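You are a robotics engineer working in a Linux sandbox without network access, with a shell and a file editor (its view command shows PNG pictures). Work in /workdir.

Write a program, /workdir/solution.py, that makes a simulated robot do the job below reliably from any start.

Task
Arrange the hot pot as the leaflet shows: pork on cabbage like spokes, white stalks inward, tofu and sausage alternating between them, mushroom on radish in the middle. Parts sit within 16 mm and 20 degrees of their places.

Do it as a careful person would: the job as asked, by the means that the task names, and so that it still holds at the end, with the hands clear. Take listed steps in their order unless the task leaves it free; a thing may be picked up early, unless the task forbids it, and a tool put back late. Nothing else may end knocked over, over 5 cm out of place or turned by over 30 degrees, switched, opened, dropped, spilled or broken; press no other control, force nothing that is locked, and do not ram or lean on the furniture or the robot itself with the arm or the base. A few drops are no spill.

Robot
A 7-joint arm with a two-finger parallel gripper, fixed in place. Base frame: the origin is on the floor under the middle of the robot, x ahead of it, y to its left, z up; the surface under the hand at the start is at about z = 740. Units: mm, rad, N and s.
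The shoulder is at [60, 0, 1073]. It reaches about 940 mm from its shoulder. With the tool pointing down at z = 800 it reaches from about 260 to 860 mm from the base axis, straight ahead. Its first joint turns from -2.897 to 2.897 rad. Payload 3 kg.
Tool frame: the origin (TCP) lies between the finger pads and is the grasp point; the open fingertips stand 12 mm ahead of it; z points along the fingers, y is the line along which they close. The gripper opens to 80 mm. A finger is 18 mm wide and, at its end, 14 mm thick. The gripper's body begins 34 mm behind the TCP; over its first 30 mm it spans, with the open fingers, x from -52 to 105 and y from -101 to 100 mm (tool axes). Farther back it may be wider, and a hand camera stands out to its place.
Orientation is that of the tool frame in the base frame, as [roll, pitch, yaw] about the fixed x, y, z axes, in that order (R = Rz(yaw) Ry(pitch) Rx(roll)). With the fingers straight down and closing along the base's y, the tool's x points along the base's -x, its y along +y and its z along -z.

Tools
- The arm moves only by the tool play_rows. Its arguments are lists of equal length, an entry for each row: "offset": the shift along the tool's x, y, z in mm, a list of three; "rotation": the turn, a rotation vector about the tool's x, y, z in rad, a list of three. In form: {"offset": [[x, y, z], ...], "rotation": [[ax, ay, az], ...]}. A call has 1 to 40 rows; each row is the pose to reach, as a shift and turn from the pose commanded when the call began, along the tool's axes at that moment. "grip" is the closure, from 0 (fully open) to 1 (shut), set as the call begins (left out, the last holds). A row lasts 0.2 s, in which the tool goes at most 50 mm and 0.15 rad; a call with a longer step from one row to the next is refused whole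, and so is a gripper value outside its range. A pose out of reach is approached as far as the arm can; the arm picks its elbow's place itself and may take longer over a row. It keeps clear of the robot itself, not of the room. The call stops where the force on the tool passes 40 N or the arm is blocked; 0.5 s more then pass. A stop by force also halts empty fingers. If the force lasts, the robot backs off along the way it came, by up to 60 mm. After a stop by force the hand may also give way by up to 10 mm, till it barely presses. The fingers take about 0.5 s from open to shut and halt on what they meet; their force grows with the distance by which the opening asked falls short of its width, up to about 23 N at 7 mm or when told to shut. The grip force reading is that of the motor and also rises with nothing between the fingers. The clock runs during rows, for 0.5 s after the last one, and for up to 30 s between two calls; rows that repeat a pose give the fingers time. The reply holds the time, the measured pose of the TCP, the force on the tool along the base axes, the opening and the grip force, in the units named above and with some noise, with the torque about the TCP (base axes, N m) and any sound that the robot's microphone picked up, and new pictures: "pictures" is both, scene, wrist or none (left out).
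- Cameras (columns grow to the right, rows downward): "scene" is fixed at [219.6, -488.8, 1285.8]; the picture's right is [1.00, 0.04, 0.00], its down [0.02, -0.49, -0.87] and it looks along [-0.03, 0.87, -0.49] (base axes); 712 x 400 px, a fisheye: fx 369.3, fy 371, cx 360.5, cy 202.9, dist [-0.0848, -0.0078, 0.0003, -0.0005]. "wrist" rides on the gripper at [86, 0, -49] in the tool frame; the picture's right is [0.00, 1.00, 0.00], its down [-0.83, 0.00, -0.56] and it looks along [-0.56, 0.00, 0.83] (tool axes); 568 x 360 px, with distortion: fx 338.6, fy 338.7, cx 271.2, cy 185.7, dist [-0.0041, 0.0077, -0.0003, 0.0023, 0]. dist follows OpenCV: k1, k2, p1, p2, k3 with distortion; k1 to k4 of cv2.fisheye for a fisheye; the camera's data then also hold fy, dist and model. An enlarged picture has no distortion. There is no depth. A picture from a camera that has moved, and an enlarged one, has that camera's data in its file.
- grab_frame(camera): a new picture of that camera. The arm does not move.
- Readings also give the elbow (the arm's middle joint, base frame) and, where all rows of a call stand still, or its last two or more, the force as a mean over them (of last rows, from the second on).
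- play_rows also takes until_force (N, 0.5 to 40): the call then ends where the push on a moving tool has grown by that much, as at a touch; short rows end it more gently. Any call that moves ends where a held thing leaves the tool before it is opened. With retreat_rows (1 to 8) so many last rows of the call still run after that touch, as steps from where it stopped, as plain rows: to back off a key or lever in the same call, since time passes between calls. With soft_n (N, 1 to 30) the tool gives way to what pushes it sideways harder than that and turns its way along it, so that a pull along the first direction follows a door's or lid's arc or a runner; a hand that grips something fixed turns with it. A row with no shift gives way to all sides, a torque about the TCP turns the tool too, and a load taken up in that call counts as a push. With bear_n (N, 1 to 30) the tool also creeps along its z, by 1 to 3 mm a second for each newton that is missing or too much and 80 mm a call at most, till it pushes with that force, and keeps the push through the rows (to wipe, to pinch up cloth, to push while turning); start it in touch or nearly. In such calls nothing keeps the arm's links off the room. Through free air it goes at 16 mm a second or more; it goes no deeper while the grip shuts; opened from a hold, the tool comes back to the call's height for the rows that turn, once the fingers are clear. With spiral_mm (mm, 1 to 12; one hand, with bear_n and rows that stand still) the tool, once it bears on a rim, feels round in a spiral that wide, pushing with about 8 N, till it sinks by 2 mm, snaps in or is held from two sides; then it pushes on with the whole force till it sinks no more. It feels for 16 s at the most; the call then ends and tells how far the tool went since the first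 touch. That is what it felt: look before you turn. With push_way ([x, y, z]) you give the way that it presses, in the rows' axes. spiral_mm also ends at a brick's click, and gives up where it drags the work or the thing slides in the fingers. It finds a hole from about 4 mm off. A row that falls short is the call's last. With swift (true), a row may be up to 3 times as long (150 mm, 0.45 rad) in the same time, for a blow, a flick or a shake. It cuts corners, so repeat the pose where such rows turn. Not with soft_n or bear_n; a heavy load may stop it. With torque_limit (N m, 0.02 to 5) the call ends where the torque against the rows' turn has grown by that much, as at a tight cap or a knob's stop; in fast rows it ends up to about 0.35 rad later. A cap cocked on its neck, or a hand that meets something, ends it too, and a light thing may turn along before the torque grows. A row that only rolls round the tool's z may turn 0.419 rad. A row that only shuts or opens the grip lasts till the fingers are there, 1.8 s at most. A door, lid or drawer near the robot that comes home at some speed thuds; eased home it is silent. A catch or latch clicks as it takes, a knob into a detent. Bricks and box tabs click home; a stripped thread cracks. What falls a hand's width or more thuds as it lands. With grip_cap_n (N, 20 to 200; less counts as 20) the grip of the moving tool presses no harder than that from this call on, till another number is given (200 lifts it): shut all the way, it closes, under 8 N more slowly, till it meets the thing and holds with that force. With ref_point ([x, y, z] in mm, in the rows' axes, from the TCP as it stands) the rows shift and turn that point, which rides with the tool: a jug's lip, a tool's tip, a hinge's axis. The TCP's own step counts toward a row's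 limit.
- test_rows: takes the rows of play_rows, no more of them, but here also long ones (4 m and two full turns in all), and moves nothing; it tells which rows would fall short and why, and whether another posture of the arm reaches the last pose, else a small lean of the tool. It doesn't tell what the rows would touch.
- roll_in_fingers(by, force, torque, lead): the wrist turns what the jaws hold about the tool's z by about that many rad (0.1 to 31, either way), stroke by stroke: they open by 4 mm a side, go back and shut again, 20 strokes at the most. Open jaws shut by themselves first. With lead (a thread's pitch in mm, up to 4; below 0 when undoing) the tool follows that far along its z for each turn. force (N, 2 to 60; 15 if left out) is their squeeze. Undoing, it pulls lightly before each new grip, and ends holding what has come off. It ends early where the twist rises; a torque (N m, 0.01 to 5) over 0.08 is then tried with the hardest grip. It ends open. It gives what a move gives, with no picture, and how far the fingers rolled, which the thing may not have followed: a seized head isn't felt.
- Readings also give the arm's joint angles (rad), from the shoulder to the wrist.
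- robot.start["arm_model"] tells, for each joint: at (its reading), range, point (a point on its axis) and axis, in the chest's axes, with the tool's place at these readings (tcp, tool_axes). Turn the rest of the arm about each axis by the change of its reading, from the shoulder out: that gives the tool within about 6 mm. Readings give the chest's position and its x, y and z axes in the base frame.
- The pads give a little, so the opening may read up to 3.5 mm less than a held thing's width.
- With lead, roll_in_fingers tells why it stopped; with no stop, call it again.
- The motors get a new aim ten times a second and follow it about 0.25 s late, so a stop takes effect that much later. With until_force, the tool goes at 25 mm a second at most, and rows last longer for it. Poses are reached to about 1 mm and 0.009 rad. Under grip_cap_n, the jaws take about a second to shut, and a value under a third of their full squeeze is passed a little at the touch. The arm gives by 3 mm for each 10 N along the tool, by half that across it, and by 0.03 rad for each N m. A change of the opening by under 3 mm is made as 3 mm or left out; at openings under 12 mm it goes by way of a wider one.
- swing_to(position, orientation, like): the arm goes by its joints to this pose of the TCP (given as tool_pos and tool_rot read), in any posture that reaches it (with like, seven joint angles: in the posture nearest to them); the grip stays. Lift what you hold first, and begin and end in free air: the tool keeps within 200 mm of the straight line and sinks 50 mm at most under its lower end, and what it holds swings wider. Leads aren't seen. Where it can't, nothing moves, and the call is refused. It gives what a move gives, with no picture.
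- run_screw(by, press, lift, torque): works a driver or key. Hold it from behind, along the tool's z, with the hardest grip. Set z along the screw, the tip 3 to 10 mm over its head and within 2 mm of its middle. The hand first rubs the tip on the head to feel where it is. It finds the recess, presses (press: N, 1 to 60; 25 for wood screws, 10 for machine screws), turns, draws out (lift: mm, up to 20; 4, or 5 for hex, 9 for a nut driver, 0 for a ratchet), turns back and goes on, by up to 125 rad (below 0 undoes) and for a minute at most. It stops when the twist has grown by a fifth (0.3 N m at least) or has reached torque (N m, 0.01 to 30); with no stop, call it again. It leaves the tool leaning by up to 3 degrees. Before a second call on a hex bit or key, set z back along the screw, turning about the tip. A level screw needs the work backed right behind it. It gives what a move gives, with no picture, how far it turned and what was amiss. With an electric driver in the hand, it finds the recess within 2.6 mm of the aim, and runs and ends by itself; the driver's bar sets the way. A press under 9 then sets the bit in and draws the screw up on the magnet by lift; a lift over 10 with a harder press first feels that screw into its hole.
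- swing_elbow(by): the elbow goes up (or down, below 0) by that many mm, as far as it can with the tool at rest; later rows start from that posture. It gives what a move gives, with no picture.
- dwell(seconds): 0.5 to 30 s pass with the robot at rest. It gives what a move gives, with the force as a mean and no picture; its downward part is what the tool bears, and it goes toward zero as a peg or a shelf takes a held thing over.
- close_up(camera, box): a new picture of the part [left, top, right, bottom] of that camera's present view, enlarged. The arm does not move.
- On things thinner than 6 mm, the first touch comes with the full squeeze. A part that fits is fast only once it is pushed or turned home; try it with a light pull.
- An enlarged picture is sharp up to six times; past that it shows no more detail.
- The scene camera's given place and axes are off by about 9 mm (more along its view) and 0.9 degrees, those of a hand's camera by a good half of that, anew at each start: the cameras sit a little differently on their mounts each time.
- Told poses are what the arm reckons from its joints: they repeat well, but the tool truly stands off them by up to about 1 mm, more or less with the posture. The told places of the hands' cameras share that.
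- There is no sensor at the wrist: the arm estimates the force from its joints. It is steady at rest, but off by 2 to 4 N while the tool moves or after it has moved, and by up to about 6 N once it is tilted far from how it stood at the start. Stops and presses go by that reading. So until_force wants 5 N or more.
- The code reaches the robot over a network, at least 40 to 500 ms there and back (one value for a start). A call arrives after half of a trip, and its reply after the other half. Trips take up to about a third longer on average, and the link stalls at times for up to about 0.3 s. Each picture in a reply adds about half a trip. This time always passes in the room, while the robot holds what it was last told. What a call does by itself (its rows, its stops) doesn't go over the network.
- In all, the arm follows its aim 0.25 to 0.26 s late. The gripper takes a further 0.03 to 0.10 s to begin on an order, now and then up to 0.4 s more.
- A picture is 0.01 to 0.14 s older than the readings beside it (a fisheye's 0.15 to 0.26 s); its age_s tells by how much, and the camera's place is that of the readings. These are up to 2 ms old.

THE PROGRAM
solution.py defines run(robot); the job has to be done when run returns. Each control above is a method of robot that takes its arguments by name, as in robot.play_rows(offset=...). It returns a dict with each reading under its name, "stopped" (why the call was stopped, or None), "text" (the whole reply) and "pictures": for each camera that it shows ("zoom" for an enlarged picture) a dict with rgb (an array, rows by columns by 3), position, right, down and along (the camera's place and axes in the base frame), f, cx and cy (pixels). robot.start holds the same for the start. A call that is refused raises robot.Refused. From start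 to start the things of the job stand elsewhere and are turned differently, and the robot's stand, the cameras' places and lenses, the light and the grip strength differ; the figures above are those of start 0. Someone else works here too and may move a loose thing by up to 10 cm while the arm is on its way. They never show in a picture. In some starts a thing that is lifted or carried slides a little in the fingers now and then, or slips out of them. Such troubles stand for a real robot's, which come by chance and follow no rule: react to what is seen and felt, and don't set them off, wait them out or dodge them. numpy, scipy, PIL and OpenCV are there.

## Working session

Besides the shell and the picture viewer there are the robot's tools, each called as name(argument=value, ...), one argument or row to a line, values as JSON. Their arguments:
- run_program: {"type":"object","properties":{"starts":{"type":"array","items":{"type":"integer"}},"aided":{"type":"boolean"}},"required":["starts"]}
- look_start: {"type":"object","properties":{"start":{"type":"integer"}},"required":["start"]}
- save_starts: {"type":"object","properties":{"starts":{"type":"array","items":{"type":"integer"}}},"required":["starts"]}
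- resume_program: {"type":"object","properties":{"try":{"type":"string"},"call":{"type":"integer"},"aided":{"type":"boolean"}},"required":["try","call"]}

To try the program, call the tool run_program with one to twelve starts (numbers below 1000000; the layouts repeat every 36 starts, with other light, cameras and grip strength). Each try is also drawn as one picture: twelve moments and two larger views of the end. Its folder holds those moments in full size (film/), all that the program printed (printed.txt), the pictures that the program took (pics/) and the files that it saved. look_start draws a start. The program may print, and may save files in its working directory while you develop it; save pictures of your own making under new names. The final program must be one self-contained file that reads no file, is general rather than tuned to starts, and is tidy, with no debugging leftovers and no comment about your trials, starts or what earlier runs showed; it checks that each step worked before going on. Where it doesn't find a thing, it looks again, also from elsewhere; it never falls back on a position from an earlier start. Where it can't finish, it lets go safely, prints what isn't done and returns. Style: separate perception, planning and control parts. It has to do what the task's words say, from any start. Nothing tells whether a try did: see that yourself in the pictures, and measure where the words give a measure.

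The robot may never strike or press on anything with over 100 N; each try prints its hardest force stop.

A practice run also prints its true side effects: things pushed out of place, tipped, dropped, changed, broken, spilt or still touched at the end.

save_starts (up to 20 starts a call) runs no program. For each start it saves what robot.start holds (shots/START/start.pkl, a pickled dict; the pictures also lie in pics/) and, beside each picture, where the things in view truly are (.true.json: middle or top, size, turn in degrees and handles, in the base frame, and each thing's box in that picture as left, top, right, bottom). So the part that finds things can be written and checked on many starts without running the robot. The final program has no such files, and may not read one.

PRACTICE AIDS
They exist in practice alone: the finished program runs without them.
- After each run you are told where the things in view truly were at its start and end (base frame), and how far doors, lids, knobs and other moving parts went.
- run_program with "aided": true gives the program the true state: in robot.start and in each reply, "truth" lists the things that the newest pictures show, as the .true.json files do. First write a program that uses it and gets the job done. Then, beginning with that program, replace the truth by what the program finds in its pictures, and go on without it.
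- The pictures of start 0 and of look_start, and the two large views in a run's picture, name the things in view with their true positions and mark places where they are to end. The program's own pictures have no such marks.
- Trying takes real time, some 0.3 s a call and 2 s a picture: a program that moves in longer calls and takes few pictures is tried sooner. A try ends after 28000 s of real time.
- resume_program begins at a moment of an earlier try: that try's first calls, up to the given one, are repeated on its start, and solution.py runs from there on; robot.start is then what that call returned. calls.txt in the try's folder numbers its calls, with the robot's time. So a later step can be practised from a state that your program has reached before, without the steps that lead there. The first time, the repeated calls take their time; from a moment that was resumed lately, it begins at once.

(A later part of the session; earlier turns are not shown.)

View /workdir/dev/m2.png

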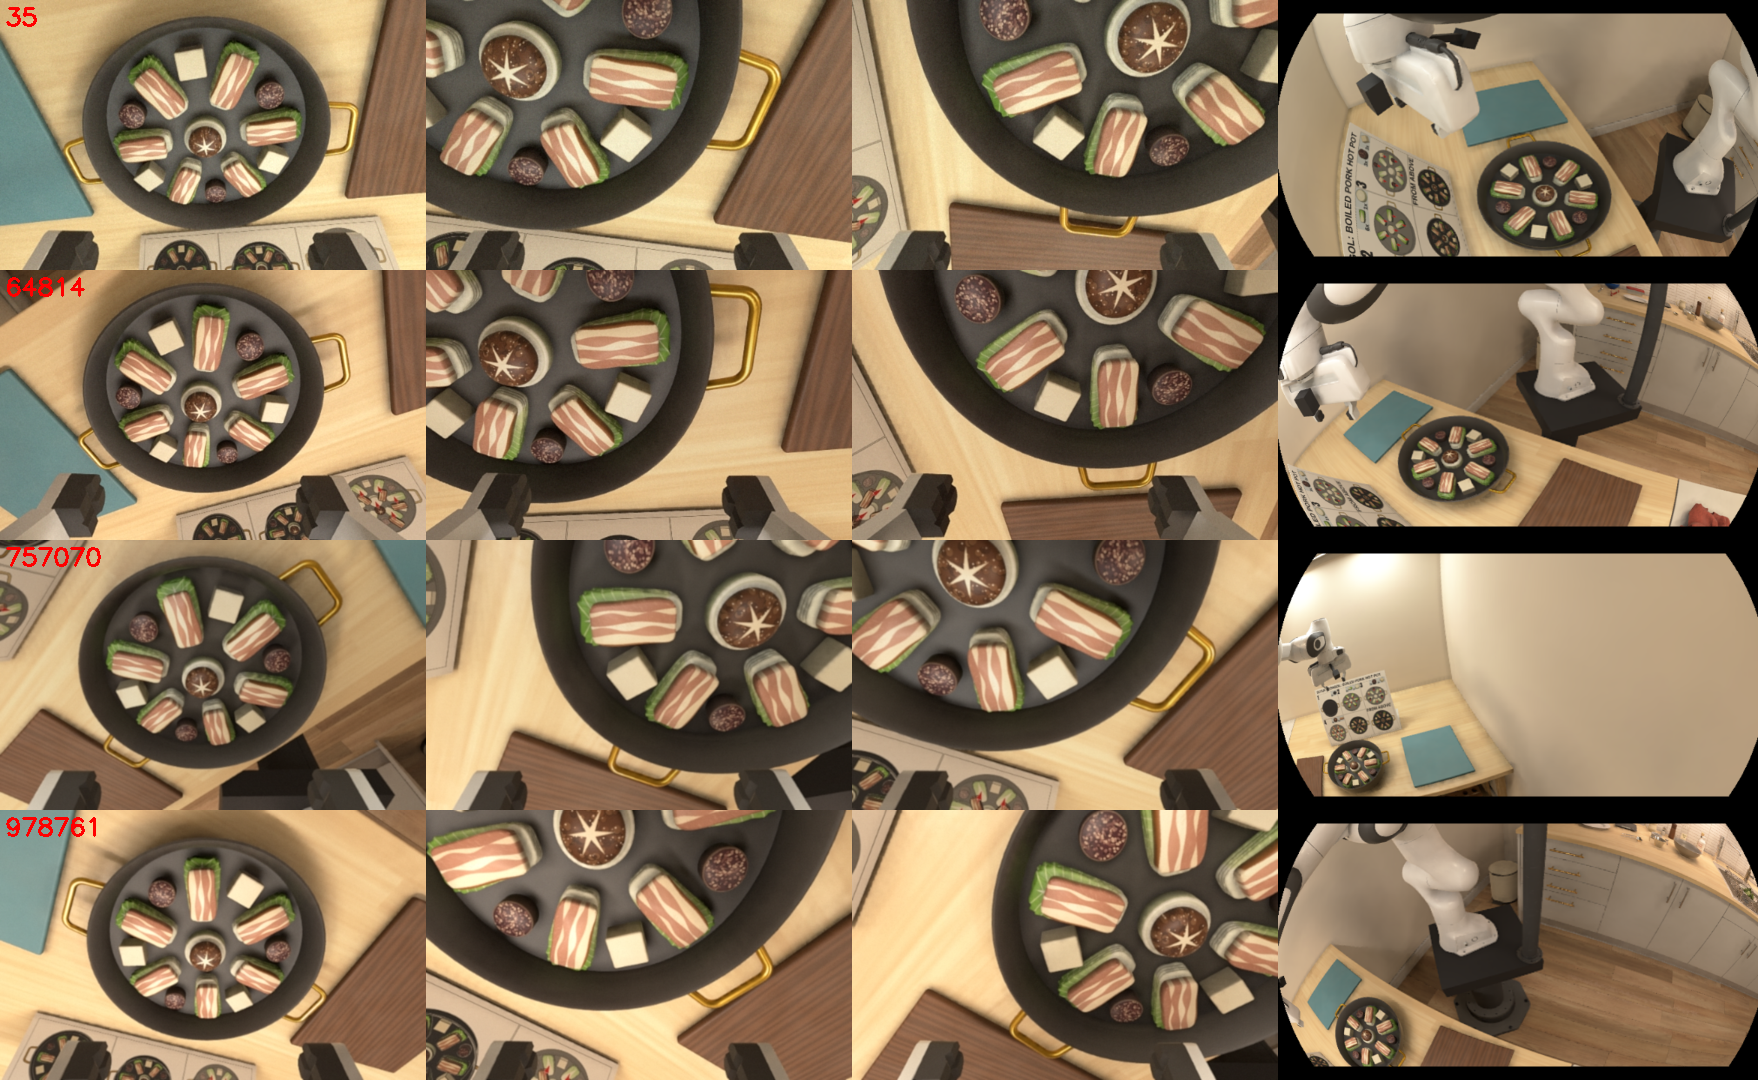

